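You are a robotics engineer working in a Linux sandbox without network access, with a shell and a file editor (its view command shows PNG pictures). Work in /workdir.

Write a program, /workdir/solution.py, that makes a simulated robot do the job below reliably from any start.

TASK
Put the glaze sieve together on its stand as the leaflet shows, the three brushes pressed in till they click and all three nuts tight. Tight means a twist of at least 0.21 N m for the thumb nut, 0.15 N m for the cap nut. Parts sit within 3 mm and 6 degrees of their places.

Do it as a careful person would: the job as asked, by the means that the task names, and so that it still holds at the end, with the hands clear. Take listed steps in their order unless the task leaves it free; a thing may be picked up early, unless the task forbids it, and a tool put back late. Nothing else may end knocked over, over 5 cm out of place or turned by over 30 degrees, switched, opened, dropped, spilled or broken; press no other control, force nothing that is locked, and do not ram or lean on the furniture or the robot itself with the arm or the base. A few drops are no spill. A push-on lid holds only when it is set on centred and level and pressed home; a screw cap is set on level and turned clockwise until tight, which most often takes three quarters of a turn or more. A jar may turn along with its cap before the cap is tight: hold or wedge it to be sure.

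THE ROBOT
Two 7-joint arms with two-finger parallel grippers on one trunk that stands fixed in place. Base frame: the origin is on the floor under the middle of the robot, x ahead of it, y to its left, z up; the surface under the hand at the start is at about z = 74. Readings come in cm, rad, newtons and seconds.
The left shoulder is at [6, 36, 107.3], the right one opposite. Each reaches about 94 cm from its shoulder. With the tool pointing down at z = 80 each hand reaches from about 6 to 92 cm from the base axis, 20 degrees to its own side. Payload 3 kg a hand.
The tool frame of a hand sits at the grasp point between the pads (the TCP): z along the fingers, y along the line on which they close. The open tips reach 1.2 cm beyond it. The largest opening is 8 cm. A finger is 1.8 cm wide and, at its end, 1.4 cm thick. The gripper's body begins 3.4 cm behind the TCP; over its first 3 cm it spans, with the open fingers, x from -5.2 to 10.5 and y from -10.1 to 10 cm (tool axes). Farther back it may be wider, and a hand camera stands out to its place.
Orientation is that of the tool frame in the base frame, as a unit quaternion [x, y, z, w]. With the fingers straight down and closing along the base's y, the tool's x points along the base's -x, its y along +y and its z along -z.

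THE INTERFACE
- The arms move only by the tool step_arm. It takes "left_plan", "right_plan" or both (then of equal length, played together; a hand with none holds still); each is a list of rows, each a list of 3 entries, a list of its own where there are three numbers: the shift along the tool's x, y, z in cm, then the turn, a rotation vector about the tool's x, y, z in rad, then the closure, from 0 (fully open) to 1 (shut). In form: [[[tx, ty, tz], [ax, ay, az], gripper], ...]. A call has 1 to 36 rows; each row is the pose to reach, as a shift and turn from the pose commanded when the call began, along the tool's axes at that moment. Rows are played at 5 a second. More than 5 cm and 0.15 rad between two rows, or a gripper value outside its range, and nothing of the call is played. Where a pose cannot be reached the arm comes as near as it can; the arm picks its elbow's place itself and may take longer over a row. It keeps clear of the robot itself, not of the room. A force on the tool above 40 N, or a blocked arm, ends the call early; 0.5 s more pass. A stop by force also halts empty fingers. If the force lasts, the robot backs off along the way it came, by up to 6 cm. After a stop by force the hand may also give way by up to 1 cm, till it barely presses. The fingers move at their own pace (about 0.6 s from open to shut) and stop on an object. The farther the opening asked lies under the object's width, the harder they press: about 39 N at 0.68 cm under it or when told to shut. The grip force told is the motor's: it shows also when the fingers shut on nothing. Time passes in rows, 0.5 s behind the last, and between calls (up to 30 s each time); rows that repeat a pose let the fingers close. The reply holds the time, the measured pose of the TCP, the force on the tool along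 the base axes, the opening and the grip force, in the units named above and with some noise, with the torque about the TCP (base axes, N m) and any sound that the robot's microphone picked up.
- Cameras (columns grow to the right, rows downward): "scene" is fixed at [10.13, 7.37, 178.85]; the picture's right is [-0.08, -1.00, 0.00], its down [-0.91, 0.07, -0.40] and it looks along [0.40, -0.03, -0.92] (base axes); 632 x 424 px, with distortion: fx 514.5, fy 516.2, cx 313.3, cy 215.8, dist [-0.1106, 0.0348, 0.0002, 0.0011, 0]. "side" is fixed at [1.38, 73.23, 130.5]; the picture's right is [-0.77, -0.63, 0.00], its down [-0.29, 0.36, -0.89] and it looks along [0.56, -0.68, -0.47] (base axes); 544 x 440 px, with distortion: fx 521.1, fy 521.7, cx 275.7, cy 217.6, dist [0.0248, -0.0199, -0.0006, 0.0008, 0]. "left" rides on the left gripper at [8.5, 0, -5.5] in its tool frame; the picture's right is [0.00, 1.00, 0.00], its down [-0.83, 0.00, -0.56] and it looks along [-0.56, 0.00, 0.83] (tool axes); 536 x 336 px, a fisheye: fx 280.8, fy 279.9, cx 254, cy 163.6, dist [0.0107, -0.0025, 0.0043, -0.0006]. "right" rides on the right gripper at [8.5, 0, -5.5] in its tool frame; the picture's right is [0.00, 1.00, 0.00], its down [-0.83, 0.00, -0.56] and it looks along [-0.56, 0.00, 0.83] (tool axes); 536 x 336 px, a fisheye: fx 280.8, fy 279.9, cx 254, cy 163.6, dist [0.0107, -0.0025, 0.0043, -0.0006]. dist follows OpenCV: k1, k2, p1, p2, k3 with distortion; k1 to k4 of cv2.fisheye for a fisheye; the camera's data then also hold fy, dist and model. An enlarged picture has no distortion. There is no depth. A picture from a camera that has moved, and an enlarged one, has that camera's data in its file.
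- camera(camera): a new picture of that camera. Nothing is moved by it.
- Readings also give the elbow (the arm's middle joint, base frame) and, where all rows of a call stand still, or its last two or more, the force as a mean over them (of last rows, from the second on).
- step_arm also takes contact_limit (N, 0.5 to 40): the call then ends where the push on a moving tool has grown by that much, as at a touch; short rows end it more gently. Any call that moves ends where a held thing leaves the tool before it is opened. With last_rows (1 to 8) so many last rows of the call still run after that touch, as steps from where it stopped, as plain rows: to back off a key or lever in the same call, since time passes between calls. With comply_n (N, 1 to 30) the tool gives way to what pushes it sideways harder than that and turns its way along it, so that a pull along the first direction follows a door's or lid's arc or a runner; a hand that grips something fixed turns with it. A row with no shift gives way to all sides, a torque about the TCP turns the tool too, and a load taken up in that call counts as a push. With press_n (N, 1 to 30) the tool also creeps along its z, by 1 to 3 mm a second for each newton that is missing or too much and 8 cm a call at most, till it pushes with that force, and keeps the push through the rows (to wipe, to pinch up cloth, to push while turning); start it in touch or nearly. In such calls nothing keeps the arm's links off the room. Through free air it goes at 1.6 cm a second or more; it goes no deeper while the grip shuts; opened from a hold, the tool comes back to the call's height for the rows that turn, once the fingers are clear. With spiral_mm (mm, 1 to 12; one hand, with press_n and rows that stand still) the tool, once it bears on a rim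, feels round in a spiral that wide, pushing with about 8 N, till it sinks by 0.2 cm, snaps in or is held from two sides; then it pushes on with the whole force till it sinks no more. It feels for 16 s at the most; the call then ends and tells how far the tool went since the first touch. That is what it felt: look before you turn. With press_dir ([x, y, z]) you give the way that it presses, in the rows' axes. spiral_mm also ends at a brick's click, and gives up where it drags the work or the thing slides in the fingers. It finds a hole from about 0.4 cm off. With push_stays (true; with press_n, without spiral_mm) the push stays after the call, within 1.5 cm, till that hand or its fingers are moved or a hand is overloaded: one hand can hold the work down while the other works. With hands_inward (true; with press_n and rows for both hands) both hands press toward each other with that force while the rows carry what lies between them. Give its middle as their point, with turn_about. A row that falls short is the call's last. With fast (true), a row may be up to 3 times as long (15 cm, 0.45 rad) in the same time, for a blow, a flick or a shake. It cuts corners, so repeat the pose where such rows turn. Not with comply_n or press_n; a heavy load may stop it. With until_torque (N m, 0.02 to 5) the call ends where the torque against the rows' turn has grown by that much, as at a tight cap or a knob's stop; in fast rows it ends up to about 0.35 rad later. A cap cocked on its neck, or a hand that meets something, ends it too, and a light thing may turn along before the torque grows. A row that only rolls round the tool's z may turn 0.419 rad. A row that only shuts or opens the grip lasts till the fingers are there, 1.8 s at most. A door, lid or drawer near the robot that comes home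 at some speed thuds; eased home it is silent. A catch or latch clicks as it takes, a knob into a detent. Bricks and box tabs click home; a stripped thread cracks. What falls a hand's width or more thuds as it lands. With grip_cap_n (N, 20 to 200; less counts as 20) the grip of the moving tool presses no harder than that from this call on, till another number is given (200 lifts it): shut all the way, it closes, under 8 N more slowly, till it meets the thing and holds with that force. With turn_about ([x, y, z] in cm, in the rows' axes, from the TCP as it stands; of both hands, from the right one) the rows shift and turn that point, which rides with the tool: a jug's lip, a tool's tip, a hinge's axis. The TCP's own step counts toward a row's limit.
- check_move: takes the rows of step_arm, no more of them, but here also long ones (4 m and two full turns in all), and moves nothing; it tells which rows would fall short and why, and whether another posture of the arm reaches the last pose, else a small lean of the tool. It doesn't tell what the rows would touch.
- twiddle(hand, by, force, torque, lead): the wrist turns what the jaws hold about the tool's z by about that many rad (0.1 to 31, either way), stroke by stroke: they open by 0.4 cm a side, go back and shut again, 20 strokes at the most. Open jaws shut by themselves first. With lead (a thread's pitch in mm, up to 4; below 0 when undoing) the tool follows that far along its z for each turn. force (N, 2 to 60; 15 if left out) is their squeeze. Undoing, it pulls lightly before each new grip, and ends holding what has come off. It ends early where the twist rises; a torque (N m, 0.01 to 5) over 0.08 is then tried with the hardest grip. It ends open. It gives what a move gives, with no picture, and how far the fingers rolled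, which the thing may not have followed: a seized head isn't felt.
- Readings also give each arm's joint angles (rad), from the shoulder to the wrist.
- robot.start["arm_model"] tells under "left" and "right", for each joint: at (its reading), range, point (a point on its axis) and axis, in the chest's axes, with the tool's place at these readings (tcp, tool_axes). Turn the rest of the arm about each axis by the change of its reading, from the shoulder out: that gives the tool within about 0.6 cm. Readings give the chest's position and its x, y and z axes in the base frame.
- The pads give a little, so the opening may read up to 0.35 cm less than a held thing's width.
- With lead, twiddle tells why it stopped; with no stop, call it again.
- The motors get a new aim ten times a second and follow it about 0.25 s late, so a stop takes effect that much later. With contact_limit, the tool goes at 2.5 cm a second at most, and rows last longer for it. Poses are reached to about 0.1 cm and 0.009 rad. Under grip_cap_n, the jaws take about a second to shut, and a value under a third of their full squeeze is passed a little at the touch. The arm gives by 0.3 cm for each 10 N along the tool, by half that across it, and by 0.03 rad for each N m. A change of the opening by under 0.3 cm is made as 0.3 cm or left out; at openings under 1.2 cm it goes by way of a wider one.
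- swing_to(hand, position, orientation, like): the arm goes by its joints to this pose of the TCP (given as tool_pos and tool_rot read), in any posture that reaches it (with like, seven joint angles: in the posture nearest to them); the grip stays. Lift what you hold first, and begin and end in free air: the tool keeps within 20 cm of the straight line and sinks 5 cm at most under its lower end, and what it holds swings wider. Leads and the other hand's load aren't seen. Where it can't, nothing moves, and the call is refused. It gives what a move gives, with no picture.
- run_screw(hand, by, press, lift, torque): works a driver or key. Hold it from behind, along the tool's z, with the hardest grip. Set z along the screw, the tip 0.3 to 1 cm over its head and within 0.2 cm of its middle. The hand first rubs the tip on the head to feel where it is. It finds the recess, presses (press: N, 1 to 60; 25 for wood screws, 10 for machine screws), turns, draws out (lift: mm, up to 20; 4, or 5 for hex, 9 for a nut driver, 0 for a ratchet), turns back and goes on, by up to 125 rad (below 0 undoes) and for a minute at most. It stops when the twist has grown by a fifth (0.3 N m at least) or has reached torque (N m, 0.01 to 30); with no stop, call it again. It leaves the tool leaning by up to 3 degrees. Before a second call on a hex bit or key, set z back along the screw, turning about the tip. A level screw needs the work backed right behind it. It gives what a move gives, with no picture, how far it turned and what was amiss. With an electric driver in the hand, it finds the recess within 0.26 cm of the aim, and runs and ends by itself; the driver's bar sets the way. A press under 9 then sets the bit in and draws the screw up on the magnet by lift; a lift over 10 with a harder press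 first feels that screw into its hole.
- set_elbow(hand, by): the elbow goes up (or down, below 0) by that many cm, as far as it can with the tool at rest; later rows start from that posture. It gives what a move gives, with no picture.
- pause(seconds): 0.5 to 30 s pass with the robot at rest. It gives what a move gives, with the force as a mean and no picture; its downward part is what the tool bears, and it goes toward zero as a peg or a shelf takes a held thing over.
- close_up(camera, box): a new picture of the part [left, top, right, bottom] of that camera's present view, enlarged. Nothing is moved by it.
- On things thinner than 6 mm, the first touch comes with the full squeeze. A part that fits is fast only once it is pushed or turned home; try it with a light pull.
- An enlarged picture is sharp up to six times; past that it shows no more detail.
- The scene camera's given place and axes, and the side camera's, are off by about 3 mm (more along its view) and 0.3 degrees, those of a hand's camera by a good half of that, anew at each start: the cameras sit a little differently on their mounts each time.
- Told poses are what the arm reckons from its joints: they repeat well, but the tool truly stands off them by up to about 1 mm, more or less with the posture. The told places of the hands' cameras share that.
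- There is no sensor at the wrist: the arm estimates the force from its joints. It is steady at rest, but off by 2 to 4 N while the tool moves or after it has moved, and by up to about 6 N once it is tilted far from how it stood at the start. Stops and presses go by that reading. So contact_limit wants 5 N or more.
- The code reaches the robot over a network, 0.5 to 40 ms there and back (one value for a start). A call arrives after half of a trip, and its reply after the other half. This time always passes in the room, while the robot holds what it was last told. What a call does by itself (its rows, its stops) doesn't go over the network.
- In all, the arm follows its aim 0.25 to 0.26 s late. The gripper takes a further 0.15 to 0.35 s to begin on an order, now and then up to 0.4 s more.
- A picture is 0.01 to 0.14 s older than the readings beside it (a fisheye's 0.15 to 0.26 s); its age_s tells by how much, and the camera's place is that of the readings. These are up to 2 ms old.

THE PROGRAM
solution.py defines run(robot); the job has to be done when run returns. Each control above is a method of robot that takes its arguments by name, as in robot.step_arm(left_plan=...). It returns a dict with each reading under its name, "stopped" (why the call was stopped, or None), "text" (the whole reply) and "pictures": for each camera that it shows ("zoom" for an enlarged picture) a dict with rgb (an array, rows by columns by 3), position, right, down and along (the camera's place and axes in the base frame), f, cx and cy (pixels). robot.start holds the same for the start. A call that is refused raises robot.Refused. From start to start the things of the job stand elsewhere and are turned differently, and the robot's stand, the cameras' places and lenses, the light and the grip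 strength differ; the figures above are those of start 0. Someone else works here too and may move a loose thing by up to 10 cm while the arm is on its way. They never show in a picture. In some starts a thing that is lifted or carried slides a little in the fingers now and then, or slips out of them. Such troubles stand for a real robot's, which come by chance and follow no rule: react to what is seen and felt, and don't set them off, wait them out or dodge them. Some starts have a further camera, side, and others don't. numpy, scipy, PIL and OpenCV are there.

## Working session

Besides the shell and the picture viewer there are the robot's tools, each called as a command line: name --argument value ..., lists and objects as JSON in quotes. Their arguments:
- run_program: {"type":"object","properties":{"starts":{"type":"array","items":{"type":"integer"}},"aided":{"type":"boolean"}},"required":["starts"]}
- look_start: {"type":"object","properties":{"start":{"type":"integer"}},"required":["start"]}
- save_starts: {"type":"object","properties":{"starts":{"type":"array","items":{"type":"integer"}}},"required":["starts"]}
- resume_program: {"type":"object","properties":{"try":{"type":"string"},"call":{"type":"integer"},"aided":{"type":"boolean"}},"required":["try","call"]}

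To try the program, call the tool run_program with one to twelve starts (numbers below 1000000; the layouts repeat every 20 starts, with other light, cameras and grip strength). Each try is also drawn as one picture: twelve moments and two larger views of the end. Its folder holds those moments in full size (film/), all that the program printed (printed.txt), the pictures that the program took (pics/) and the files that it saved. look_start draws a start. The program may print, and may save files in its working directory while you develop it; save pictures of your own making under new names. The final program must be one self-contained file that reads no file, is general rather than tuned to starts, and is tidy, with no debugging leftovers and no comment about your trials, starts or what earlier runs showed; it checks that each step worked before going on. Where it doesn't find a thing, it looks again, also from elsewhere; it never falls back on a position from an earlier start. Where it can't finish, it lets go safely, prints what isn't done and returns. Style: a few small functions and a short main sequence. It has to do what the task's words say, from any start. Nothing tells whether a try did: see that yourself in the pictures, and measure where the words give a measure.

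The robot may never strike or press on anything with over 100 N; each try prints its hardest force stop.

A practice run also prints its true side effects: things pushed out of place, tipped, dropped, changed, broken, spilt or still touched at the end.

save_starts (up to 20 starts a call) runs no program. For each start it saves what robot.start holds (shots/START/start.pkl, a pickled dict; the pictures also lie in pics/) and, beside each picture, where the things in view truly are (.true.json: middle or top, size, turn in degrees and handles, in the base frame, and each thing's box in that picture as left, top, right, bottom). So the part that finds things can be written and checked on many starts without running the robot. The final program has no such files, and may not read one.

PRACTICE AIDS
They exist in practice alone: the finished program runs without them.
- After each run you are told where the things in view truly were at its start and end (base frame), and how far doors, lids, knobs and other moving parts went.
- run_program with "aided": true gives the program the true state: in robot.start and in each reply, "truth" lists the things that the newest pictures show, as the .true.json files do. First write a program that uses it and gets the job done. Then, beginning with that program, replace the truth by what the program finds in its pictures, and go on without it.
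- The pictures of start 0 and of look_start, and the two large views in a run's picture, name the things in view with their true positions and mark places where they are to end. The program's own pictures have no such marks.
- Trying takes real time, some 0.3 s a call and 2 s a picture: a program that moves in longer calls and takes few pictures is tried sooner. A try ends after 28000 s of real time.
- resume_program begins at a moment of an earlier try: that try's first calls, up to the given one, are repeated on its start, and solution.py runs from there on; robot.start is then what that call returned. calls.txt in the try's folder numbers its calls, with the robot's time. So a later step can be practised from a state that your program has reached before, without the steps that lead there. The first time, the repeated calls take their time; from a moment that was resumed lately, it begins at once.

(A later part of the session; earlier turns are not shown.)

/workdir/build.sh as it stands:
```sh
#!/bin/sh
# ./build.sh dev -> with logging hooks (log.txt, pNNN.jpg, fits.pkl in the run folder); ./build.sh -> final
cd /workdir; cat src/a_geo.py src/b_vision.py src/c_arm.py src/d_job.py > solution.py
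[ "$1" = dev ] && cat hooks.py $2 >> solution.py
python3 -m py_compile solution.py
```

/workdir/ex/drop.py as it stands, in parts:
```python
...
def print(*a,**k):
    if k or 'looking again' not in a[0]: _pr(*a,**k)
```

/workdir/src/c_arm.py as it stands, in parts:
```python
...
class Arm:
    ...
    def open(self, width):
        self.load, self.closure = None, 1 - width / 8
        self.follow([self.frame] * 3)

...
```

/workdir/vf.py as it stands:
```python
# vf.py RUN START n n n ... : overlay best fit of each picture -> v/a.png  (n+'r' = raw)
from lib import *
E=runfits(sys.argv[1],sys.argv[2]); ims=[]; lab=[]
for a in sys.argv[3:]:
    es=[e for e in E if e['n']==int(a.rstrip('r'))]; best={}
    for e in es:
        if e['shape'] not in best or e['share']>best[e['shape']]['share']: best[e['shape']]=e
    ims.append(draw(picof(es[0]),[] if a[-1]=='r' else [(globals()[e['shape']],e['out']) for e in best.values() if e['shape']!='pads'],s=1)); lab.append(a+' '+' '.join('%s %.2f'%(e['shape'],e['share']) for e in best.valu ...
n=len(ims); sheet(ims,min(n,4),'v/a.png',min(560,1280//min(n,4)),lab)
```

```bash
cd /workdir && for k in 903 907 904 925 916 939; do echo == $k; grep "SLID\|fit find_load.*ROTOR" runs/058_start$k/log.txt | head -2 | cut -c1-150; grep -A200 SLID runs/058_start$k/log.txt | grep "aim goal" | head -2 | cut -c1-120; done; rm -rf src_058; cp -r src src_058; ./build.sh dev
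```

```text
== 903
 204  149 SLID 1.2 1.29
 215  162    fit find_load p050 ROTOR 0.50 [52.62 -5.41 87.65] y53.5 t0.7 d [ 0.01 -0.08 -0.41] ERR [ 0.03 -0.09  0.79] y-36 t0
 215  162 aim goal [ 52.51  -5.41  89.54  64.24   0.13 -10.64] held [ 1.32 -0.05  7.22]
 219  165 aim goal [ 52.53  -5.41  89.59  64.21   0.03 -10.89] held [ 1.34 -0.02  7.27]
== 907
 259  239 SLID 2.0 1.27
 267  248    fit find_load p051 ROTOR 0.37 [50.57 12.16 88.12] y59.0 t1.6 d [-0.03 -0.15  0.04] ERR [0.1  1.41 2.04] y-151 t1
 274  248 aim goal [50.73 12.34 91.02 69.06 -0.01 -0.2 ] held [0.06 0.   8.82]
 280  256 aim goal [50.74 12.37 91.01 68.76  0.04 -0.09] held [0.05 0.01 8.81]
== 904
 242  204 SLID 1.2 1.31
 251  213    fit find_load p050 ROTOR 0.42 [ 63.66 -13.48  87.72] y47.9 t1.1 d [-0.06 -0.08 -0.31] ERR [-0.01 -0.01  0.85] y-42 t0
 257  213 aim goal [ 63.78 -13.37  90.16  57.66  -0.01   0.44] held [-0.01 -0.02  7.96]
 264  222 aim goal [ 63.76 -13.39  90.21  57.76   0.15   0.3 ] held [-0.02 -0.05  8.01]
== 925
 249  198 SLID 1.2 1.3
 348  275    fit find_load p086 ROTOR 0.76 [66.77 12.08 87.9 ] y60.1 t0.6 d [ 0.06 -0.02 -0.1 ] ERR [-0.02  0.05 -0.06] y-30 t0
 348  275 aim goal [ 66.79  12.07  89.17 -65.43  -0.08   0.71] held [-0.03  0.03  6.97]
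 351  279 aim goal [ 66.78  12.1   89.2  -65.34  -0.11   0.64] held [-0.04  0.01  7.  ]
== 916
 201  154 SLID 2.0 0.9
 213  164    fit find_load p052 ROTOR 0.30 [51.11 -2.86 88.15] y174.4 t1.8 d [-0.19  0.15  0.22] ERR [-1.33  0.7   2.22] y-146 t0
 224  164 aim goal [ 51.43  -3.23  91.24 113.91   0.43  -9.81] held [ 1.48 -0.01  8.91]
 232  172 aim goal [ 51.41  -3.24  91.31 114.03   0.5   -9.52] held [ 1.44 -0.05  9.  ]
== 939
 254  185 SLID 2.0 1.26
 264  197    fit find_load p048 ROTOR 0.34 [55.31  5.27 87.99] y55.2 t0.4 d [-0.05 -0.04 -0.12] ERR [0.11 1.28 1.83] y-153 t0
 271  197 aim goal [ 55.36   5.17  91.17  66.38   0.25 -10.11] held [ 1.5  -0.02  8.85]
 278  205 aim goal [ 55.36   5.18  91.15  66.22   0.27 -10.11] held [ 1.5  -0.02  8.82]
```

run_program --starts '[1001,1003,1006,1008,1009,1012,1013,1017,1018,1022,1034,1043]'

```text
start 1001: the program ran to its end; ended at 1441 s after 622 calls; force stops 0; side effects: none; picture: runs/059_start1001/film.png
truly, at the start (base frame, cm): mesh screen middle [41.5, 29.8, 75.8], turned 82.0 degrees; brush rotor middle [60.8, -11.9, 78.9], turned 157.0 degrees; sieve hopper middle [60.6, 36.4, 77.0], turned -115.0 degrees; sieve bridge middle [75.3, -15.0, 74.6], turned -74.0 degrees; brass bush middle [73.9, 3.0, 75.1], turned -21.0 degrees; sieve crank middle [71.0, 15.5, 76.3], turned 81.0 degrees; sieve brush middle [46.9, -15.7, 75.7], turned 107.0 degrees; sieve brush middle [41.6, 14.5, 75.7], turned 77.0 degrees; sieve brush middle [59.2, -22.8, 75.7], turned 106.0 degrees; thumb nut middle [36.6, 6.5, 74.7], turned -140.0 degrees; thumb nut middle [45.3, -22.7, 74.7], turned 30.0 degrees; cap nut middle [47.0, 17.4, 74.9], turned 130.0 degrees; catch bowl middle [56.2, 7.2, 76.3],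 turned 7.0 degrees; leaflet middle [87.4, 19.5, 87.3], turned -84.0 degrees
truly, at the end (base frame, cm): mesh screen middle [56.2, 7.3, 82.2], turned 88.0 degrees; brush rotor middle [57.0, 7.3, 87.1], turned -85.0 degrees; sieve hopper middle [56.2, 7.2, 84.0], turned -125.0 degrees; sieve bridge middle [56.2, 7.2, 87.6], turned -83.0 degrees; brass bush middle [56.2, 7.2, 88.1], turned -109.0 degrees; sieve crank middle [56.6, 4.8, 91.9], turned -80.0 degrees; sieve brush middle [54.8, 4.3, 82.6], turned -77.0 degrees; sieve brush middle [54.3, 10.0, 82.6], turned -107.0 degrees; sieve brush middle [59.5, 7.5, 82.6], turned 50.0 degrees; thumb nut middle [55.1, 16.9, 89.0], turned -97.0 degrees; thumb nut middle [57.4, -2.4, 89.0], turned 93.0 degrees; cap nut middle [56.2, 7.3, 91.7], turned 6.0 degrees
The sieve is together.
real 1782 s

start 1003: the program ran to its end; ended at 1410 s after 622 calls; force stops 0; side effects: none; picture: runs/059_start1003/film.png
truly, at the start (base frame, cm): mesh screen middle [47.4, 21.7, 75.8], turned 177.0 degrees; brush rotor middle [35.3, -29.8, 78.9], turned -66.0 degrees; sieve hopper middle [64.8, 14.8, 77.0], turned -106.0 degrees; sieve bridge middle [49.6, -39.6, 74.6], turned -92.0 degrees; brass bush middle [41.5, -41.8, 75.1], turned 61.0 degrees; sieve crank middle [62.7, -19.7, 76.3], turned 52.0 degrees; sieve brush middle [41.9, -3.9, 75.7], turned 15.0 degrees; sieve brush middle [37.0, -8.4, 75.7], turned 79.0 degrees; sieve brush middle [58.7, -32.1, 75.7], turned -149.0 degrees; thumb nut middle [67.0, -10.0, 74.7], turned 107.0 degrees; thumb nut middle [43.2, 4.7, 74.7], turned 90.0 degrees; cap nut middle [31.8, -0.1, 74.9], turned -104.0 degrees; catch bowl middle [52.6, -5.3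, 76.3], turned -6.0 degrees
truly, at the end (base frame, cm): mesh screen middle [52.6, -5.3, 82.2], turned 171.0 degrees; brush rotor middle [53.5, -5.5, 87.1], turned -100.0 degrees; sieve hopper middle [52.6, -5.3, 84.0], turned -108.0 degrees; sieve bridge middle [52.6, -5.3, 87.6], turned -96.0 degrees; brass bush middle [52.7, -5.4, 88.2], turned 96.0 degrees; sieve crank middle [52.4, -7.9, 91.9], turned -95.0 degrees; sieve brush middle [55.9, -5.9, 82.6], turned -123.0 degrees; sieve brush middle [51.5, -2.2, 82.7], turned 141.0 degrees; sieve brush middle [50.5, -7.8, 82.6], turned 33.0 degrees; thumb nut middle [51.5, -15.0, 89.0], turned 125.0 degrees; thumb nut middle [53.6, 4.3, 89.0], turned 48.0 degrees; cap nut middle [52.7, -5.4, 91.7], turned 115.0 degrees
The sieve is together.
real 1834 s

start 1006: the program ran to its end; ended at 1686 s after 773 calls; force stops 1, the hardest at 40 N; side effects: none; picture: runs/059_start1006/film.png
truly, at the start (base frame, cm): mesh screen middle [53.6, 22.3, 75.8], turned 107.0 degrees; brush rotor middle [45.3, -23.6, 78.9], turned 113.0 degrees; sieve hopper middle [86.7, 28.8, 77.0], turned 65.0 degrees; sieve bridge middle [64.4, -22.8, 74.6], turned -29.0 degrees; brass bush middle [71.0, -36.6, 75.1], turned 55.0 degrees; sieve crank middle [53.1, 5.7, 76.3], turned -177.0 degrees; sieve brush middle [76.4, 8.5, 75.7], turned -4.0 degrees; sieve brush middle [53.8, -3.5, 75.7], turned -127.0 degrees; sieve brush middle [75.8, -5.6, 75.7], turned 41.0 degrees; thumb nut middle [56.2, -12.1, 74.7], turned 48.0 degrees; thumb nut middle [71.0, 29.9, 74.7], turned -104.0 degrees; cap nut middle [76.1, 13.3, 74.9], turned -59.0 degrees; catch bowl middle [65.3, 4.1, 76.3], turned -7.0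 degrees
truly, at the end (base frame, cm): mesh screen middle [65.4, 4.1, 82.2], turned 101.0 degrees; brush rotor middle [66.2, 3.9, 87.1], turned -102.0 degrees; sieve hopper middle [65.3, 4.1, 84.0], turned 71.0 degrees; sieve bridge middle [65.3, 4.1, 87.6], turned 83.0 degrees; brass bush middle [65.4, 4.1, 88.1], turned 38.0 degrees; sieve crank middle [65.1, 1.6, 91.9], turned -97.0 degrees; sieve brush middle [64.4, 7.2, 82.6], turned 94.0 degrees; sieve brush middle [68.6, 3.4, 82.6], turned -11.0 degrees; sieve brush middle [63.2, 1.7, 82.6], turned 131.0 degrees; thumb nut middle [64.0, -5.5, 89.0], turned 49.0 degrees; thumb nut middle [66.5, 13.7, 89.0], turned -148.0 degrees; cap nut middle [65.4, 4.1, 91.7], turned 78.0 degrees
Mishap: the bush slipped out of the fingers.
Mishap: the crank slipped out of the fingers.
Mishap: the crank slipped out of the fingers.
The sieve is together.
real 2061 s

start 1008: the program ran to its end; ended at 1610 s after 684 calls; force stops 0; side effects: none; picture: runs/059_start1008/film.png
truly, at the start (base frame, cm): mesh screen middle [51.3, 29.7, 75.8], turned -103.0 degrees; brush rotor middle [41.6, -1.3, 78.9], turned 176.0 degrees; sieve hopper middle [71.9, 38.7, 77.0], turned -93.0 degrees; sieve bridge middle [69.8, -19.4, 74.6], turned -39.0 degrees; brass bush middle [53.9, -23.3, 75.1], turned -133.0 degrees; sieve crank middle [72.4, 23.0, 76.3], turned 38.0 degrees; sieve brush middle [38.4, -23.4, 75.7], turned 7.0 degrees; sieve brush middle [49.0, 10.4, 75.7], turned -4.0 degrees; sieve brush middle [46.1, -17.8, 75.7], turned -127.0 degrees; thumb nut middle [62.3, -1.8, 74.7], turned 70.0 degrees; thumb nut middle [44.6, 20.2, 74.7], turned 159.0 degrees; cap nut middle [49.3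, 16.9, 74.9], turned 105.0 degrees; catch bowl middle [60.7, 13.2, 76.3], turned -13.0 degrees; leaflet middle [90.4, 7.9, 87.3], turned -103.0 degrees
truly, at the end (base frame, cm): mesh screen middle [60.7, 13.3, 82.2], turned -126.0 degrees; brush rotor middle [61.5, 13.1, 87.1], turned -106.0 degrees; sieve hopper middle [60.7, 13.2, 84.0], turned -105.0 degrees; sieve bridge middle [60.6, 13.3, 87.6], turned 78.0 degrees; brass bush middle [60.7, 13.3, 88.2], turned -118.0 degrees; sieve crank middle [60.2, 10.9, 91.9], turned -101.0 degrees; sieve brush middle [63.8, 12.4, 82.6], turned -28.0 degrees; sieve brush middle [59.9, 16.5, 82.6], turned -82.0 degrees; sieve brush middle [58.3, 11.0, 82.6], turned 29.0 degrees; thumb nut middle [58.5, 3.8, 89.0], turned 52.0 degrees; thumb nut middle [62.8, 22.7, 89.0], turned 138.0 degrees; cap nut middle [60.7, 13.3, 91.7], turned 99.0 degrees
Mishap: it is out of sight.
The sieve is together.
real 2154 s

start 1009: the program ran to its end; ended at 1509 s after 661 calls; force stops 0; side effects: none; picture: runs/059_start1009/film.png
truly, at the start (base frame, cm): mesh screen middle [48.3, 28.8, 75.8], turned 98.0 degrees; brush rotor middle [44.7, -12.8, 78.9], turned -4.0 degrees; sieve hopper middle [68.2, 31.4, 77.0], turned 92.0 degrees; sieve bridge middle [71.6, -24.9, 74.6], turned -97.0 degrees; brass bush middle [59.7, -25.3, 75.1], turned 77.0 degrees; sieve crank middle [85.7, -24.2, 76.3], turned -160.0 degrees; sieve brush middle [42.0, -24.2, 75.7], turned -106.0 degrees; sieve brush middle [53.0, -33.9, 75.7], turned 165.0 degrees; sieve brush middle [73.2, -4.3, 75.7], turned -53.0 degrees; thumb nut middle [48.2, 9.9, 74.7], turned -39.0 degrees; thumb nut middle [55.0, -13.7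, 74.7], turned 105.0 degrees; cap nut middle [45.5, 5.1, 74.9], turned -3.0 degrees; catch bowl middle [63.1, 4.2, 76.3], turned -6.0 degrees
truly, at the end (base frame, cm): mesh screen middle [63.0, 4.2, 82.2], turned 84.0 degrees; brush rotor middle [63.8, 4.1, 87.1], turned -100.0 degrees; sieve hopper middle [63.0, 4.3, 84.0], turned 69.0 degrees; sieve bridge middle [63.1, 4.2, 87.6], turned -96.0 degrees; brass bush middle [63.1, 4.3, 88.1], turned 101.0 degrees; sieve crank middle [62.8, 1.8, 91.9], turned -95.0 degrees; sieve brush middle [61.8, 7.3, 82.6], turned -56.0 degrees; sieve brush middle [60.9, 1.7, 82.7], turned -14.0 degrees; sieve brush middle [66.2, 3.7, 82.6], turned 9.0 degrees; thumb nut middle [64.0, 13.9, 89.0], turned -13.0 degrees; thumb nut middle [62.1, -5.4, 89.0], turned 65.0 degrees; cap nut middle [63.0, 4.2, 91.7], turned 36.0 degrees
Mishap: the right hand was held up on its way.
The sieve is together.
real 1824 s

start 1012: the program ran to its end; ended at 1512 s after 715 calls; force stops 1, the hardest at 40 N; side effects: none; picture: runs/059_start1012/film.png
truly, at the start (base frame, cm): mesh screen middle [46.8, 28.5, 75.8], turned -151.0 degrees; brush rotor middle [40.3, -24.5, 78.9], turned -163.0 degrees; sieve hopper middle [66.3, 26.1, 77.0], turned 101.0 degrees; sieve bridge middle [75.4, -34.6, 74.6], turned -91.0 degrees; brass bush middle [47.2, -15.2, 75.1], turned -61.0 degrees; sieve crank middle [66.9, -29.4, 76.3], turned -20.0 degrees; sieve brush middle [73.4, -6.1, 75.7], turned 167.0 degrees; sieve brush middle [50.2, -25.7, 75.7], turned -34.0 degrees; sieve brush middle [55.0, -41.2, 75.7], turned 84.0 degrees; thumb nut middle [72.8, -0.6, 74.7], turned -18.0 degrees; thumb nut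 middle [41.8, -9.9, 74.7], turned -85.0 degrees; cap nut middle [49.5, -36.6, 74.9], turned 130.0 degrees; catch bowl middle [61.0, -2.1, 76.3], turned -3.0 degrees
truly, at the end (base frame, cm): mesh screen middle [60.9, -2.0, 82.2], turned -154.0 degrees; brush rotor middle [61.7, -2.1, 87.1], turned -97.0 degrees; sieve hopper middle [61.0, -2.1, 84.0], turned -20.0 degrees; sieve bridge middle [61.0, -2.0, 87.6], turned -93.0 degrees; brass bush middle [60.9, -2.0, 88.1], turned -47.0 degrees; sieve crank middle [60.8, -4.5, 91.9], turned -92.0 degrees; sieve brush middle [59.6, 1.0, 82.6], turned -11.0 degrees; sieve brush middle [58.9, -4.6, 82.6], turned 139.0 degrees; sieve brush middle [64.2, -2.4, 82.6], turned 60.0 degrees; thumb nut middle [61.4, 7.6, 89.0], turned -169.0 degrees; thumb nut middle [60.5, -11.8, 89.0], turned -88.0 degrees; cap nut middle [60.9, -2.0, 91.7], turned -119.0 degrees
Mishap: the brush slipped out of the fingers.
Mishap: the hopper slipped out of the fingers.
The sieve is together.
real 1910 s

start 1013: the program ran to its end; ended at 1412 s after 598 calls; force stops 0; side effects: none; picture: runs/059_start1013/film.png
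truly, at the start (base frame, cm): mesh screen middle [53.6, 24.1, 75.8], turned -114.0 degrees; brush rotor middle [51.1, -13.3, 78.9], turned 104.0 degrees; sieve hopper middle [79.5, 24.3, 77.0], turned -5.0 degrees; sieve bridge middle [76.3, -20.1, 74.6], turned -120.0 degrees; brass bush middle [53.3, -31.4, 75.1], turned -118.0 degrees; sieve crank middle [78.0, -5.4, 76.3], turned 170.0 degrees; sieve brush middle [61.8, -18.1, 75.7], turned -107.0 degrees; sieve brush middle [46.1, -23.8, 75.7], turned -24.0 degrees; sieve brush middle [43.3, -34.7, 75.7], turned 22.0 degrees; thumb nut middle [56.9, 7.1, 74.7], turned 165.0 degrees; thumb nut middle [67.0, 26.8, 74.7], turned 158.0 degrees; cap nut middle [44.9, -1.8, 74.9], turned 134.0 degrees
truly, at the end (base frame, cm): mesh screen middle [66.2, 1.0, 82.2], turned -125.0 degrees; brush rotor middle [67.0, 0.8, 87.1], turned -104.0 degrees; sieve hopper middle [66.1, 1.0, 84.0], turned -4.0 degrees; sieve bridge middle [66.2, 1.0, 87.6], turned -100.0 degrees; brass bush middle [66.2, 1.0, 88.2], turned -116.0 degrees; sieve crank middle [65.8, -1.5, 91.9], turned -99.0 degrees; sieve brush middle [63.9, -1.4, 82.6], turned 80.0 degrees; sieve brush middle [69.4, 0.2, 82.6], turned -96.0 degrees; sieve brush middle [65.3, 4.2, 82.6], turned 88.0 degrees; thumb nut middle [67.8, 10.5, 89.0], turned 137.0 degrees; thumb nut middle [64.4, -8.6, 89.0], turned 161.0 degrees; cap nut middle [66.2, 1.0, 91.7], turned -154.0 degrees
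The sieve is together.
real 1755 s

start 1017: the program ran to its end; ended at 1456 s after 620 calls; force stops 0; side effects: none; picture: runs/059_start1017/film.png
truly, at the start (base frame, cm): mesh screen middle [47.1, 36.4, 75.8], turned -146.0 degrees; brush rotor middle [60.0, -21.3, 78.9], turned -82.0 degrees; sieve hopper middle [68.0, 32.5, 77.0], turned -64.0 degrees; sieve bridge middle [76.5, -12.4, 74.6], turned -87.0 degrees; brass bush middle [48.1, -13.3, 75.1], turned 168.0 degrees; sieve crank middle [73.9, 15.2, 76.3], turned 68.0 degrees; sieve brush middle [72.9, 2.8, 75.7], turned -67.0 degrees; sieve brush middle [43.9, 12.0, 75.7], turned 98.0 degrees; sieve brush middle [71.1, -11.8, 75.7], turned 149.0 degrees; thumb nut middle [49.5, 3.8, 74.7], turned 76.0 degrees; thumb nut middle [54.2, -12.8, 74.7], turned 169.0 degrees; cap nut middle [55.0, -5.6, 74.9], turned 163.0 degrees; catch bowl middle [62.9, 13.0, 76.3], turned 3.0 degrees
truly, at the end (base frame, cm): mesh screen middle [62.8, 13.0, 82.2], turned -159.0 degrees; brush rotor middle [63.6, 13.0, 87.1], turned -89.0 degrees; sieve hopper middle [62.9, 13.0, 84.0], turned -29.0 degrees; sieve bridge middle [62.8, 13.1, 87.6], turned -87.0 degrees; brass bush middle [62.8, 13.0, 88.1], turned -132.0 degrees; sieve crank middle [63.1, 10.5, 91.9], turned -83.0 degrees; sieve brush middle [66.1, 13.1, 82.6], turned -27.0 degrees; sieve brush middle [61.1, 15.8, 82.6], turned -89.0 degrees; sieve brush middle [61.2, 10.1, 82.6], turned -128.0 degrees; thumb nut middle [62.4, 22.7, 89.0], turned 19.0 degrees; thumb nut middle [63.4, 3.3, 89.0], turned 169.0 degrees; cap nut middle [62.8, 13.0, 91.7], turned 46.0 degrees
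The sieve is together.
real 1778 s

start 1018: the program ran to its end; ended at 1641 s after 666 calls; force stops 0; side effects: none; picture: runs/059_start1018/film.png
truly, at the start (base frame, cm): mesh screen middle [63.3, 34.3, 75.8], turned 15.0 degrees; brush rotor middle [45.8, -16.2, 78.9], turned -94.0 degrees; sieve hopper middle [88.3, 26.2, 77.0], turned -80.0 degrees; sieve bridge middle [71.1, -35.6, 74.6], turned 92.0 degrees; brass bush middle [77.7, -9.8, 75.1], turned 123.0 degrees; sieve crank middle [81.5, 0.3, 76.3], turned 136.0 degrees; sieve brush middle [59.1, -36.6, 75.7], turned 93.0 degrees; sieve brush middle [48.9, -33.5, 75.7], turned 89.0 degrees; sieve brush middle [58.3, 9.0, 75.7], turned 142.0 degrees; thumb nut middle [52.3, 8.0, 74.7], turned 92.0 degrees; thumb nut middle [77.3, 12.3, 74.7], turned 138.0 degrees; cap nut middle [54.7, 1.2, 74.9], turned 15.0 degrees; catch bowl middle [67.8, 1.1, 76.3], turned -11.0 degrees
truly, at the end (base frame, cm): mesh screen middle [67.9, 1.1, 82.2], turned 10.0 degrees; brush rotor middle [68.7, 0.9, 87.1], turned -103.0 degrees; sieve hopper middle [67.8, 1.1, 84.0], turned -76.0 degrees; sieve bridge middle [67.8, 1.1, 87.6], turned 79.0 degrees; brass bush middle [67.9, 1.1, 88.2], turned 63.0 degrees; sieve crank middle [67.5, -1.4, 91.9], turned -98.0 degrees; sieve brush middle [66.9, 4.2, 82.6], turned 168.0 degrees; sieve brush middle [65.6, -1.3, 82.6], turned -93.0 degrees; sieve brush middle [71.1, 0.3, 82.6], turned -32.0 degrees; thumb nut middle [69.7, 10.6, 89.0], turned 64.0 degrees; thumb nut middle [66.0, -8.4, 89.0], turned 30.0 degrees; cap nut middle [67.9, 1.1, 91.7], turned -19.0 degrees
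Mishap: the crank slipped out of the fingers.
The sieve is together.
real 2026 s

start 1022: the program ran to its end; ended at 1513 s after 636 calls; force stops 1, the hardest at 40 N; side effects: none; picture: runs/059_start1022/film.png
truly, at the start (base frame, cm): mesh screen middle [39.9, 26.7, 75.8], turned -170.0 degrees; brush rotor middle [43.0, -15.5, 78.9], turned -30.0 degrees; sieve hopper middle [60.2, 35.0, 77.0], turned -56.0 degrees; sieve bridge middle [70.0, -24.0, 74.6], turned -88.0 degrees; brass bush middle [58.6, -13.0, 75.1], turned -155.0 degrees; sieve crank middle [51.3, -35.2, 76.3], turned 98.0 degrees; sieve brush middle [81.4, -28.4, 75.7], turned -111.0 degrees; sieve brush middle [75.6, -15.1, 75.7], turned 36.0 degrees; sieve brush middle [79.8, -22.2, 75.7], turned -157.0 degrees; thumb nut middle [72.9, 1.0, 74.7], turned -166.0 degrees; thumb nut middle [62.9, -20.4, 74.7], turned -136.0 degrees; cap nut middle [45.3, 5.1, 74.9], turned 92.0 degrees; catch bowl middle [57.5, 2.6, 76.3], turned 2.0 degrees; leaflet middle [89.9, 4.3, 87.3], turned -86.0 degrees
truly, at the end (base frame, cm): mesh screen middle [57.6, 2.6, 82.2], turned -170.0 degrees; brush rotor middle [58.4, 2.5, 87.1], turned -94.0 degrees; sieve hopper middle [57.5, 2.6, 84.0], turned -93.0 degrees; sieve bridge middle [57.5, 2.7, 87.6], turned -88.0 degrees; brass bush middle [57.6, 2.6, 88.1], turned -133.0 degrees; sieve crank middle [57.6, 0.1, 91.9], turned -89.0 degrees; sieve brush middle [55.7, -0.1, 82.6], turned -26.0 degrees; sieve brush middle [60.9, 2.4, 82.6], turned -164.0 degrees; sieve brush middle [56.2, 5.6, 82.6], turned 158.0 degrees; thumb nut middle [57.2, 12.3, 89.0], turned 50.0 degrees; thumb nut middle [57.9, -7.1,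 89.0], turned -136.0 degrees; cap nut middle [57.6, 2.6, 91.7], turned -167.0 degrees
The sieve is together.
real 1958 s

start 1034: the program ran to its end; ended at 1455 s after 604 calls; force stops 1, the hardest at 40 N; side effects: none; picture: runs/059_start1034/film.png
truly, at the start (base frame, cm): mesh screen middle [44.5, 14.5, 75.8], turned -178.0 degrees; brush rotor middle [59.9, -35.8, 78.9], turned -89.0 degrees; sieve hopper middle [66.1, 24.3, 77.0], turned -72.0 degrees; sieve bridge middle [68.3, -14.7, 74.6], turned -87.0 degrees; brass bush middle [41.8, -22.0, 75.1], turned 135.0 degrees; sieve crank middle [43.9, -39.0, 76.3], turned -46.0 degrees; sieve brush middle [41.6, -16.2, 75.7], turned 31.0 degrees; sieve brush middle [68.8, -31.0, 75.7], turned 61.0 degrees; sieve brush middle [41.1, -28.0, 75.7], turned 112.0 degrees; thumb nut middle [59.1, 10.1, 74.7], turned 8.0 degrees; thumb nut middle [32.5, -28.1, 74.7], turned 67.0 degrees; cap nut middle [34.1, -15.4, 74.9], turned 8.0 degrees; catch bowl middle [54.9, -9.2, 76.3], turned -9.0 degrees; leaflet middle [86.2, -14.1, 87.3], turned -102.0 degrees
truly, at the end (base frame, cm): mesh screen middle [54.8, -9.1, 82.2], turned -173.0 degrees; brush rotor middle [55.7, -9.3, 87.1], turned -102.0 degrees; sieve hopper middle [54.9, -9.2, 84.0], turned -148.0 degrees; sieve bridge middle [54.9, -9.2, 87.6], turned 80.0 degrees; brass bush middle [54.9, -9.1, 88.3], turned 154.0 degrees; sieve crank middle [54.6, -11.6, 91.9], turned -97.0 degrees; sieve brush middle [58.1, -9.8, 82.6], turned -2.0 degrees; sieve brush middle [52.6, -11.6, 82.6], turned -101.0 degrees; sieve brush middle [53.9, -6.0, 82.6], turned -176.0 degrees; thumb nut middle [56.4, 0.4, 89.0], turned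 60.0 degrees; thumb nut middle [53.3, -18.8, 89.0], turned 113.0 degrees; cap nut middle [54.9, -9.1, 91.7], turned 47.0 degrees
The sieve is together.
real 1951 s

start 1043: the program ran to its end; ended at 1404 s after 645 calls; force stops 0; side effects: none; picture: runs/059_start1043/film.png
truly, at the start (base frame, cm): mesh screen middle [47.4, 21.7, 75.8], turned 177.0 degrees; brush rotor middle [35.3, -29.8, 78.9], turned -66.0 degrees; sieve hopper middle [64.8, 14.8, 77.0], turned -106.0 degrees; sieve bridge middle [49.6, -39.6, 74.6], turned -92.0 degrees; brass bush middle [41.5, -41.8, 75.1], turned 61.0 degrees; sieve crank middle [62.7, -19.7, 76.3], turned 52.0 degrees; sieve brush middle [41.9, -3.9, 75.7], turned 15.0 degrees; sieve brush middle [37.0, -8.4, 75.7], turned 79.0 degrees; sieve brush middle [58.7, -32.1, 75.7], turned -149.0 degrees; thumb nut middle [67.0, -10.0, 74.7], turned 107.0 degrees; thumb nut middle [43.2, 4.7, 74.7], turned 90.0 degrees; cap nut middle [31.8, -0.1, 74.9], turned -104.0 degrees; catch bowl middle [52.6, -5.3, 76.3], turned -6.0 degrees
truly, at the end (base frame, cm): mesh screen middle [52.6, -5.2, 82.2], turned 171.0 degrees; brush rotor middle [53.4, -5.3, 87.1], turned -99.0 degrees; sieve hopper middle [52.6, -5.3, 84.0], turned -108.0 degrees; sieve bridge middle [52.5, -5.3, 87.6], turned -96.0 degrees; brass bush middle [52.6, -5.2, 88.2], turned 93.0 degrees; sieve crank middle [52.4, -7.7, 91.9], turned -94.0 degrees; sieve brush middle [55.8, -5.7, 82.6], turned -122.0 degrees; sieve brush middle [51.4, -2.1, 82.6], turned 151.0 degrees; sieve brush middle [50.5, -7.8, 82.6], turned 32.0 degrees; thumb nut middle [51.5, -15.0, 89.0], turned 37.0 degrees; thumb nut middle [53.6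, 4.3, 89.0], turned 53.0 degrees; cap nut middle [52.6, -5.2, 91.7], turned -161.0 degrees
The sieve is together.
real 1847 s
```

```bash
cd /workdir && ./build.sh && for k in 1008 1009; do echo == $k; grep -v "elbow\| r3 " runs/059_start$k/log.txt | grep -B9 -A7 -m1 "TROUBLE" | sed "s/the force on the tool changed by as much as was asked.*/CONTACT/; s/  */ /g" | cut -c1-220; done; for d in runs/059_start*; do echo $d $(grep -c "torque asked" $d/log.txt) $(grep -ci "heard:.*\(snap\|click\)" $d/log.txt); done
```

```text
== 1008
1354 1163 fit is_seated p100 CRANK 0.66 [60.67 13.19 89.47] y109.9 t3.8 d [-0.14 -0.17 -0.23] 
1354 1163 leave_seated ok
1354 1163 === MOUNT cap nut call 538
1360 1172 in_reach plan_to_seat 150 cap nut 2.9 left [ 49. 17. 76. -40. 0. -35.] [ 61. 13. 93. -71. 0. -35.]
1366 1182 recognise p101 cap nut r2 0.76 [49.16 17.03 74. ] y0.0 t0.0
1366 1182 look_at ok 0.23
1370 1189 pick_up ok
1380 1197 fit find_load p102 CAP 0.88 [60.91 13.14 93.5 ] y-30.2 t0.9 d [ 0.17 -0.24 -0.07] 
1380 1197 aim goal [ 60.68 13.57 93.35 -70.45 -0.19 -34.21] held [0.9 0.05 1.75]
1383 1199 aim TROUBLE it is out of sight
1383 1199 set_in TROUBLE it is out of sight
1398 1214 step_arm 564 left {'contact_limit': 7} [49.15, 17.1, 75.89] F [-0.4, 2.1, -0.4] w 2.5 []
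1403 1219 recognise p103 cap nut r2 0.68 [49.09 17.11 74. ] y0.0 t0.0
1403 1219 look_at ok 0.33
1403 1219 stand_down ok
1408 1229 free_hands ok
1412 1229 in_reach plan_to_seat 150 cap nut 3.1 left [ 49. 17. 76. 0. 0. -35.] [ 61. 13. 93. -71. 0. -35.]
== 1009
runs/059_start1001 3 3
runs/059_start1003 3 3
runs/059_start1006 3 3
runs/059_start1008 3 3
runs/059_start1009 3 3
runs/059_start1012 3 3
runs/059_start1013 3 3
runs/059_start1017 3 3
runs/059_start1018 3 3
runs/059_start1022 3 3
runs/059_start1034 3 3
runs/059_start1043 3 3
```

```bash
cd /workdir && f() { sed "s/the force on the tool changed by as much as was asked.*/CONTACT/; s/  */ /g" | cut -c1-220; }; grep -v "elbow\| r3 " runs/059_start1008/log.txt | grep -A22 -m1 "^1412" | f; echo; grep -v " r3 " runs/059_start1009/log.txt | grep -B10 -A6 -m1 "free_hands" | f; grep -v "elbow\| r3 " runs/059_start1008/log.txt | grep -A22 "MOUNT crank" | f; python3 vf.py 059 1008 100 102
```

```text
1412 1229 in_reach plan_to_seat 150 cap nut 3.1 left [ 49. 17. 76. 0. 0. -35.] [ 61. 13. 93. -71. 0. -35.]
1420 1241 recognise p106 cap nut r2 0.74 [49.02 17.09 74. ] y0.0 t0.0
1420 1241 look_at ok 0.26
1424 1247 pick_up ok
1437 1256 fit find_load p107 CAP 0.84 [60.77 13.01 93.43] y-69.9 t1.1 d [ 0.05 -0.3 -0.04] 
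1437 1256 aim goal [ 60.81 13.63 93.31 -70.19 0.1 -34.05] held [ 0.86 -0.09 1.73]
1440 1258 fit find_load p108 CAP 0.98 [60.85 13.34 92.52] y-70.0 t0.4 d [-0.01 0. -0.14] 
1440 1258 aim goal [ 60.82 13.63 93.45 -70.25 0.07 -34.25] held [ 0.94 -0.1 1.84]
1446 1262 step_arm 598 left {'contact_limit': 10} [60.87, 13.66, 93.75] F [-0.6, 2.2, 0.9] w 2.46 ["stopped in row 8 (left hand): CONTACT
1498 1279 step_arm 599 left {'press_n': 9} [60.8, 13.32, 93.75] F [2.9, 2.1, 9.8] w 2.46 ['the left tool went since the first touch: [-0.09, -0.31, 0.01]']
1503 1281 fit find_load p109 CAP 0.90 [60.71 13.27 93.16] y-68.9 t0.1 d [ 0.04 -0.11 0.01] 
1503 1281 aim goal [ 60.77 13.75 93.44 -69.19 0.16 -34.29] held [ 0.83 -0.11 1.9 ]
1507 1283 fit find_load p110 CAP 0.97 [60.81 13.31 92.6 ] y-69.0 t0.1 d [-0.02 -0.02 0.01] 
1507 1283 aim goal [ 60.79 13.76 93.43 -69.19 0.16 -34.27] held [ 0.82 -0.13 1.9 ]
1517 1290 step_arm 612 left {'contact_limit': 10} [60.85, 13.7, 93.75] F [-0.5, 1.5, 0.0] w 2.46 ["stopped in row 8 (left hand): CONTACT
1577 1307 step_arm 613 left {'press_n': 9} [60.59, 13.77, 93.74] F [1.3, -1.4, 9.1] w 2.46 ['the left tool went since the first touch: [-0.26, 0.02, 0.01]']
1582 1309 fit find_load p111 CAP 0.92 [60.8 13.42 93.12] y-67.9 t0.8 d [ 0.06 -0.02 -0.01] 
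1582 1309 aim goal [ 60.73 13.8 93.44 -68.26 -0.12 -34.5 ] held [ 0.79 -0.08 1.93]
1586 1311 fit find_load p112 CAP 0.97 [60.84 13.36 92.66] y-67.8 t0.3 d [ 0.01 -0.03 0. ] 
1586 1311 aim goal [ 60.71 13.82 93.44 -68.23 0.02 -34.36] held [ 0.76 -0.08 1.95]
1592 1314 step_arm 621 left {'contact_limit': 10} [60.65, 13.78, 93.74] F [-0.3, 1.9, 0.9] w 2.46 ["stopped in row 8 (left hand): CONTACT
1637 1327 step_arm 622 left {'press_n': 9} [60.65, 13.63, 93.25] F [-1.2, 2.0, 1.1] w 2.46 ['the left tool went since the first touch: [-0.02, -0.15, -0.5]', 'stopped in row 10 (left hand): it sank and bears again, or is
1637 1327 set_in ok

1345 1180 fit crank_direction p104 CRANK 0.68 [63.08 4.31 89.7 ] y-126.4 t5.0 d [0.11 0.17 0. ] 
1345 1180 fit crank_direction p104 CRANK 0.68 [62.96 4.18 89.7 ] y-126.3 t0.0 d [-0.01 -0.17 0. ] 
1345 1180 fit crank_direction p104 CRANK 0.68 [63.08 4.32 89.7 ] y-126.4 t5.0 d [ 0.11 -0.03 0. ] 
1345 1180 crank_direction ok -126.40
1352 1193 fit find_nut p105 CAP 0.60 [63.1 4.34 91.32] y92.7 t0.0 d [ 0.08 0.02 -0.08] 
1352 1193 fit find_nut p105 CAP 0.60 [63.09 4.33 91.31] y92.7 t0.0 d [0.07 0.01 0.31] 
1360 1206 step_arm 588 right {} [51.96, -12.34, 106.04] F [0.9, -3.8, 1.1] w 3.36 ['right hand out of reach: row 35 (row 35: joint 2, 6 at its end ; short by 1.2 cm and 0.052 rad)']
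1365 1215 elbow right [51.94, -12.37, 106.07] [-1.23 1.72 1.42]
1365 1215 step_arm 593 right {} [51.62, -13.0, 106.05] F [1.7, -2.4, -0.4] w 3.36 ['right hand out of reach: row 1 (row 1: joint 2, 6 at its end ; short by 1.3 cm and 0.07 rad)']
1369 1223 SWING right [34.98, -55.0, 110.04]
1369 1223 free_hands ok
1371 1223 fit crank_direction p106 CRANK 0.68 [62.97 4.18 89.7 ] y-126.4 t0.0 d [-0. 0.03 0. ] 
1371 1223 fit crank_direction p106 CRANK 0.69 [63.08 4.32 89.7 ] y-126.4 t5.0 d [0.11 0.17 0. ] 
1371 1223 fit crank_direction p106 CRANK 0.68 [62.96 4.18 89.7 ] y-126.4 t0.0 d [-0. -0.17 0. ] 
1372 1223 fit crank_direction p106 CRANK 0.68 [63.08 4.33 89.7 ] y-126.3 t5.0 d [ 0.11 -0.02 0. ] 
1372 1223 crank_direction ok -126.41
1379 1235 fit find_nut p107 CAP 0.62 [63.1 4.24 91.28] y92.7 t0.0 d [ 0. -0.09 -0.02] 
1240 1047 === MOUNT crank call 470
1255 1068 fit <lambda> p094 ROTOR 0.52 [60.59 13.32 82.2 ] y106.0 t0.5 d [ 0.05 -0.06 -0. ] 
1255 1068 fit <lambda> p094 ROTOR 0.58 [60.49 13.56 82.2 ] y-164.5 t1.3 d [-0.04 0.19 0. ] 
1255 1068 fit <lambda> p094 ROTOR 0.78 [60.56 13.35 82.2 ] y-74.0 t0.2 d [ 0.02 -0.02 -0. ] 
1255 1068 fit <lambda> p094 ROTOR 0.56 [60.57 13.33 82.2 ] y15.6 t0.4 d [ 0.03 -0.04 -0. ] 
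1255 1068 read_rotor [60.53 13.37 82.2 ] y-74.0 t0.0
1256 1068 in_reach plan_to_seat 0 None
1259 1068 in_reach plan_to_open_spot 150 crank 2.2 left [ 74. 25. 78. -122. 0. 0.] [ 45. -4. 78. -100. 0. 0.]
1269 1083 recognise p095 crank r2 0.67 [70.44 21.46 74. ] y37.6 t0.0
1269 1083 look_at ok 0.24
1273 1088 pick_up ok
1288 1102 step_arm 499 left {'contact_limit': 7} [45.09, -4.24, 77.69] F [-2.4, 1.7, 1.7] w 1.72 []
1294 1107 recognise p096 crank r2 0.68 [42.45 -8.81 74. ] y59.6 t0.0
1294 1107 look_at ok 0.07
1294 1107 stand_down ok
1299 1116 in_reach plan_to_seat 3 crank 4.0 right [43. -8. 75. 60. 0. 10.] [ 60. 13. 91. 196. 0. 10.]
1308 1128 recognise p097 crank r2 0.64 [42.44 -9.04 74. ] y59.8 t0.0
1308 1128 look_at ok 0.24
1312 1134 pick_up ok
1324 1145 fit find_load p098 CRANK 0.68 [60.51 13.34 93.48] y-164.3 t2.9 d [ 0.05 0.03 -0.09] 
1324 1145 fit find_seat p098 SQUARE 0.74 [60.76 13.35 82.2 ] y-73.3 t0.0 d [ 0.22 -0.02 0. ] 
1324 1145 aim goal [ 60.24 13.2 91.26 197.12 -0.17 7.26] held [0.34 0.01 1.62]
1327 1147 fit find_load p099 CRANK 0.70 [60.73 13.31 92.56] y-162.7 t0.8 d [-0.04 0. -0.03] 
```

View /workdir/v/a.png

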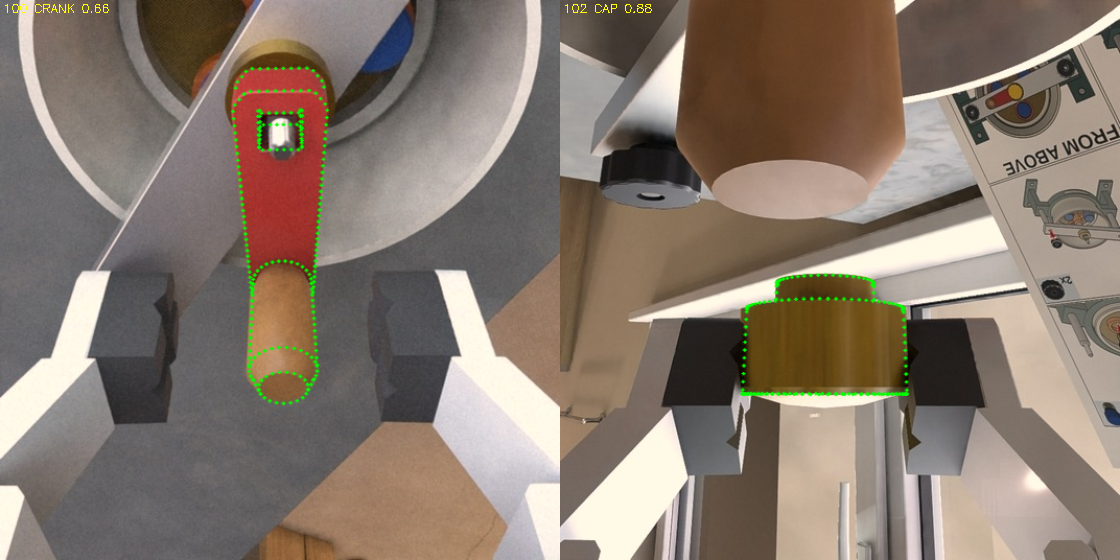

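```bash
cd /workdir && cat > t72.py <<'EOF'
import glob,re,collections
S=collections.defaultdict(collections.Counter); out=[]
for f in sorted(glob.glob('runs/04[01589]_start*/log.txt')+glob.glob('runs/05[19]_start*/log.txt')):
    step=None; n=0; feels=[]; goal=None; seats=[]
    for l in open(f):
        if '=== MOUNT' in l: step=re.sub(r' \d|left |right ','',l.split('MOUNT ')[1].split(' call')[0]); feels=[]; n=0; seats=[]
        if 'aim goal' in l: goal=l.split('goal')[1].split('held')[0].strip('[] ').split()[-1]
        if 'fit find_seat' in l: seats.append(l.split()[6])
        if "'contact_limit': 10" in l: n+=1
        if "'press_n': 9" in l:
            m=re.search(r'first touch: (\[.*?\])',l); feels.append(m and m[1])
        if 'set_in ok' in l or 'set_in TROUBLE' in l and 'go in' in l:
            S[step][(n,len(feels))]+=1
            if n>1: out.append((step,f[5:-8],goal,n,feels,seats[:2]))
            feels=[]; n=0
for k,v in S.items(): print(k,dict(v))
for o in sorted(out): print(*o)
EOF
python3 t72.py | cut -c1-200
```

```text
screen {(1, 0): 62, (2, 0): 1, (1, 1): 1}
rotor {(1, 0): 64}
brush {(1, 0): 185, (1, 1): 2, (2, 1): 2, (2, 0): 3}
hopper {(1, 0): 63}
bridge {(1, 0): 63}
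bush {(1, 1): 7, (1, 0): 14, (2, 0): 42}
thumb nut {(2, 1): 7, (1, 0): 116, (2, 0): 1}
crank {(1, 0): 57, (2, 1): 2, (3, 2): 1, (2, 0): 2}
cap nut {(1, 0): 38, (2, 1): 12, (2, 0): 7, (3, 2): 1, (3, 3): 1, (1, 1): 1}
brush 041_start514 1.5 2 ['[-0.09, 0.13, -1.78]'] ['0.68', '0.67']
brush 045_start701 10.13 2 [] ['0.61', '0.61']
brush 049_start717 11.43 2 [] ['0.71', '0.68']
brush 051_start806 9.09 2 [] ['0.64', '0.64']
brush 059_start1017 6.82 2 ['[0.1, -0.28, -1.69]'] ['0.64', '0.61']
bush 040_start407 -0.96 2 [] ['0.86', '0.84']
bush 040_start411 -20.06 2 [] ['0.86', '0.82']
bush 040_start413 -10.73 2 [] ['0.76', '0.73']
bush 040_start416 -1.12 2 [] ['0.84', '0.82']
bush 040_start431 -20.3 2 [] ['0.76', '0.81']
bush 040_start433 -10.19 2 [] ['0.67', '0.72']
bush 041_start500 -0.9 2 [] ['0.78', '0.75']
bush 041_start501 -0.38 2 [] ['0.81', '0.81']
bush 041_start502 -20.2 2 [] ['0.72', '0.69']
bush 041_start504 -0.52 2 [] ['0.76', '0.73']
bush 041_start507 -1.25 2 [] ['0.83', '0.84']
bush 041_start508 -10.3 2 [] ['0.72', '0.69']
bush 041_start511 -1.05 2 [] ['0.86', '0.88']
bush 041_start514 -0.56 2 [] ['0.79', '0.83']
bush 041_start518 -10.42 2 [] ['0.69', '0.67']
bush 045_start700 -0.85 2 [] ['0.78', '0.79']
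bush 045_start701 -0.66 2 [] ['0.92', '0.92']
bush 045_start702 -20.29 2 [] ['0.75', '0.72']
bush 045_start704 -0.8 2 [] ['0.76', '0.79']
bush 045_start707 -0.31 2 [] ['0.83', '0.84']
bush 045_start714 -0.74 2 [] ['0.79', '0.78']
bush 049_start705 -20.45 2 [] ['0.82', '0.84']
bush 049_start717 -0.27 2 [] ['0.90', '0.89']
bush 051_start801 -0.56 2 [] ['0.91', '0.91']
bush 051_start808 -10.23 2 [] ['0.74', '0.75']
bush 051_start809 -1.01 2 [] ['0.84', '0.81']
bush 051_start811 -20.7 2 [] ['0.88', '0.90']
bush 051_start812 -1.12 2 [] ['0.78', '0.81']
bush 051_start813 -10.42 2 [] ['0.78', '0.77']
bush 051_start817 -0.48 2 [] ['0.84', '0.90']
bush 051_start818 -10.99 2 [] ['0.76', '0.77']
bush 051_start819 -0.86 2 [] ['0.86', '0.88']
bush 051_start831 -19.86 2 [] ['0.86', '0.89']
bush 059_start1001 -1.32 2 [] ['0.94', '0.89']
bush 059_start1006 -10.36 2 [] ['0.80', '0.80']
bush 059_start1008 -11.64 2 [] ['0.76', '0.76']
bush 059_start1009 -1.04 2 [] ['0.83', '0.81']
bush 059_start1012 -1.16 2 [] ['0.82', '0.80']
bush 059_start1013 -10.74 2 [] ['0.79', '0.78']
bush 059_start1017 -0.65 2 [] ['0.83', '0.83']
bush 059_start1022 -22.15 2 [] ['0.75', '0.75']
bush 059_start1034 -0.79 2 [] ['0.77', '0.76']
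cap nut 040_start406 -11.12 2 ['[-0.11, -0.32, -0.52]'] ['0.49', '0.51']
cap nut 040_start425 -27.34 2 ['[-0.09, 0.0, -0.01]'] ['0.56', '0.55']
cap nut 040_start436 -21.13 2 [] ['0.69', '0.69']
cap nut 041_start500 -1.66 2 ['[-0.06, -0.27, -0.55]'] ['0.37', '0.48']
cap nut 041_start502 -26.41 2 [] ['0.68', '0.76']
cap nut 041_start505 -34.33 2 [] ['0.77', '0.82']
cap nut 041_start518 -20.79 2 ['[-0.01, 0.03, -0.51]'] ['0.77', '0.81']
cap nut 045_start701 -10.09 2 ['[0.03, 0.11, -0.06]'] ['0.71', '0.75']
cap nut 045_start704 -1.53 2 ['[0.16, -0.11, -0.53]'] ['0.38', '0.47']
cap nut 045_start710 -11.38 2 [] ['0.72', '0.79']
cap nut 049_start705 -10.34 2 ['[0.29, -0.31, -0.49]'] ['0.73', '0.72']
cap nut 051_start805 -26.22 2 ['[0.23, -0.01, -0.52]'] []
cap nut 051_start806 -20.48 2 ['[-0.03, 0.2, -0.53]'] ['0.77', '0.82']
cap nut 051_start808 -35.19 3 ['[-0.12, -0.31, 0.01]', '[-0.02, -0.4, -0.51]'] ['0.74', '0.84']
cap nut 051_start811 -20.24 2 ['[-0.02, -0.03, -0.05]'] ['0.71', '0.70']
cap nut 051_start817 -10.8 2 [] ['0.65', '0.64']
cap nut 051_start831 -20.36 2 [] ['0.68', '0.74']
cap nut 059_start1008 -34.36 3 ['[-0.09, -0.31, 0.01]', '[-0.26, 0.02, 0.01]', '[-0.02, -0.15, -0.5]'] []
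cap nut 059_start1018 -19.87 2 ['[0.28, 0.0, -0.51]'] ['0.78', '0.79']
cap nut 059_start1034 8.03 2 [] ['0.40', '0.52']
cap nut 059_start1043 -20.19 2 ['[-0.11, 0.35, -0.02]'] ['0.72', '0.80']
crank 041_start504 -17.69 2 ['[0.39, -0.19, -1.12]'] ['0.68', '0.71']
crank 041_start505 -4.74 2 [] ['0.53', '0.52']
crank 041_start505 0.07 3 ['[0.13, -0.03, -1.26]', '[0.23, 0.23, -1.22]'] ['0.53', '0.52']
crank 045_start704 -19.9 2 ['[0.23, -0.24, -2.32]'] ['0.71', '0.76']
crank 051_start831 -1.22 2 [] ['0.78', '0.73']
screen 041_start507 -0.46 2 [] ['0.69', '0.66']
thumb nut 040_start405 -1.34 2 ['[0.0, 0.02, -0.55]'] ['0.66', '0.64']
thumb nut 040_start425 -0.57 2 [] ['0.64', '0.54']
thumb nut 041_start500 -27.45 2 ['[0.1, 0.41, -0.65]'] ['0.80', '0.71']
thumb nut 041_start508 -0.43 2 ['[0.03, -0.11, -0.61]'] ['0.70', '0.73']
thumb nut 041_start518 -2.17 2 ['[-0.02, -0.04, -0.59]'] ['0.65', '0.68']
thumb nut 045_start702 -0.48 2 ['[-0.07, 0.11, -0.63]'] ['0.62', '0.59']
thumb nut 059_start1012 -3.04 2 ['[0.0, 0.0, 0.0]'] ['0.62', '0.60']
thumb nut 059_start1043 -12.16 2 ['[0.0, 0.01, -0.01]'] ['0.64', '0.65']
```

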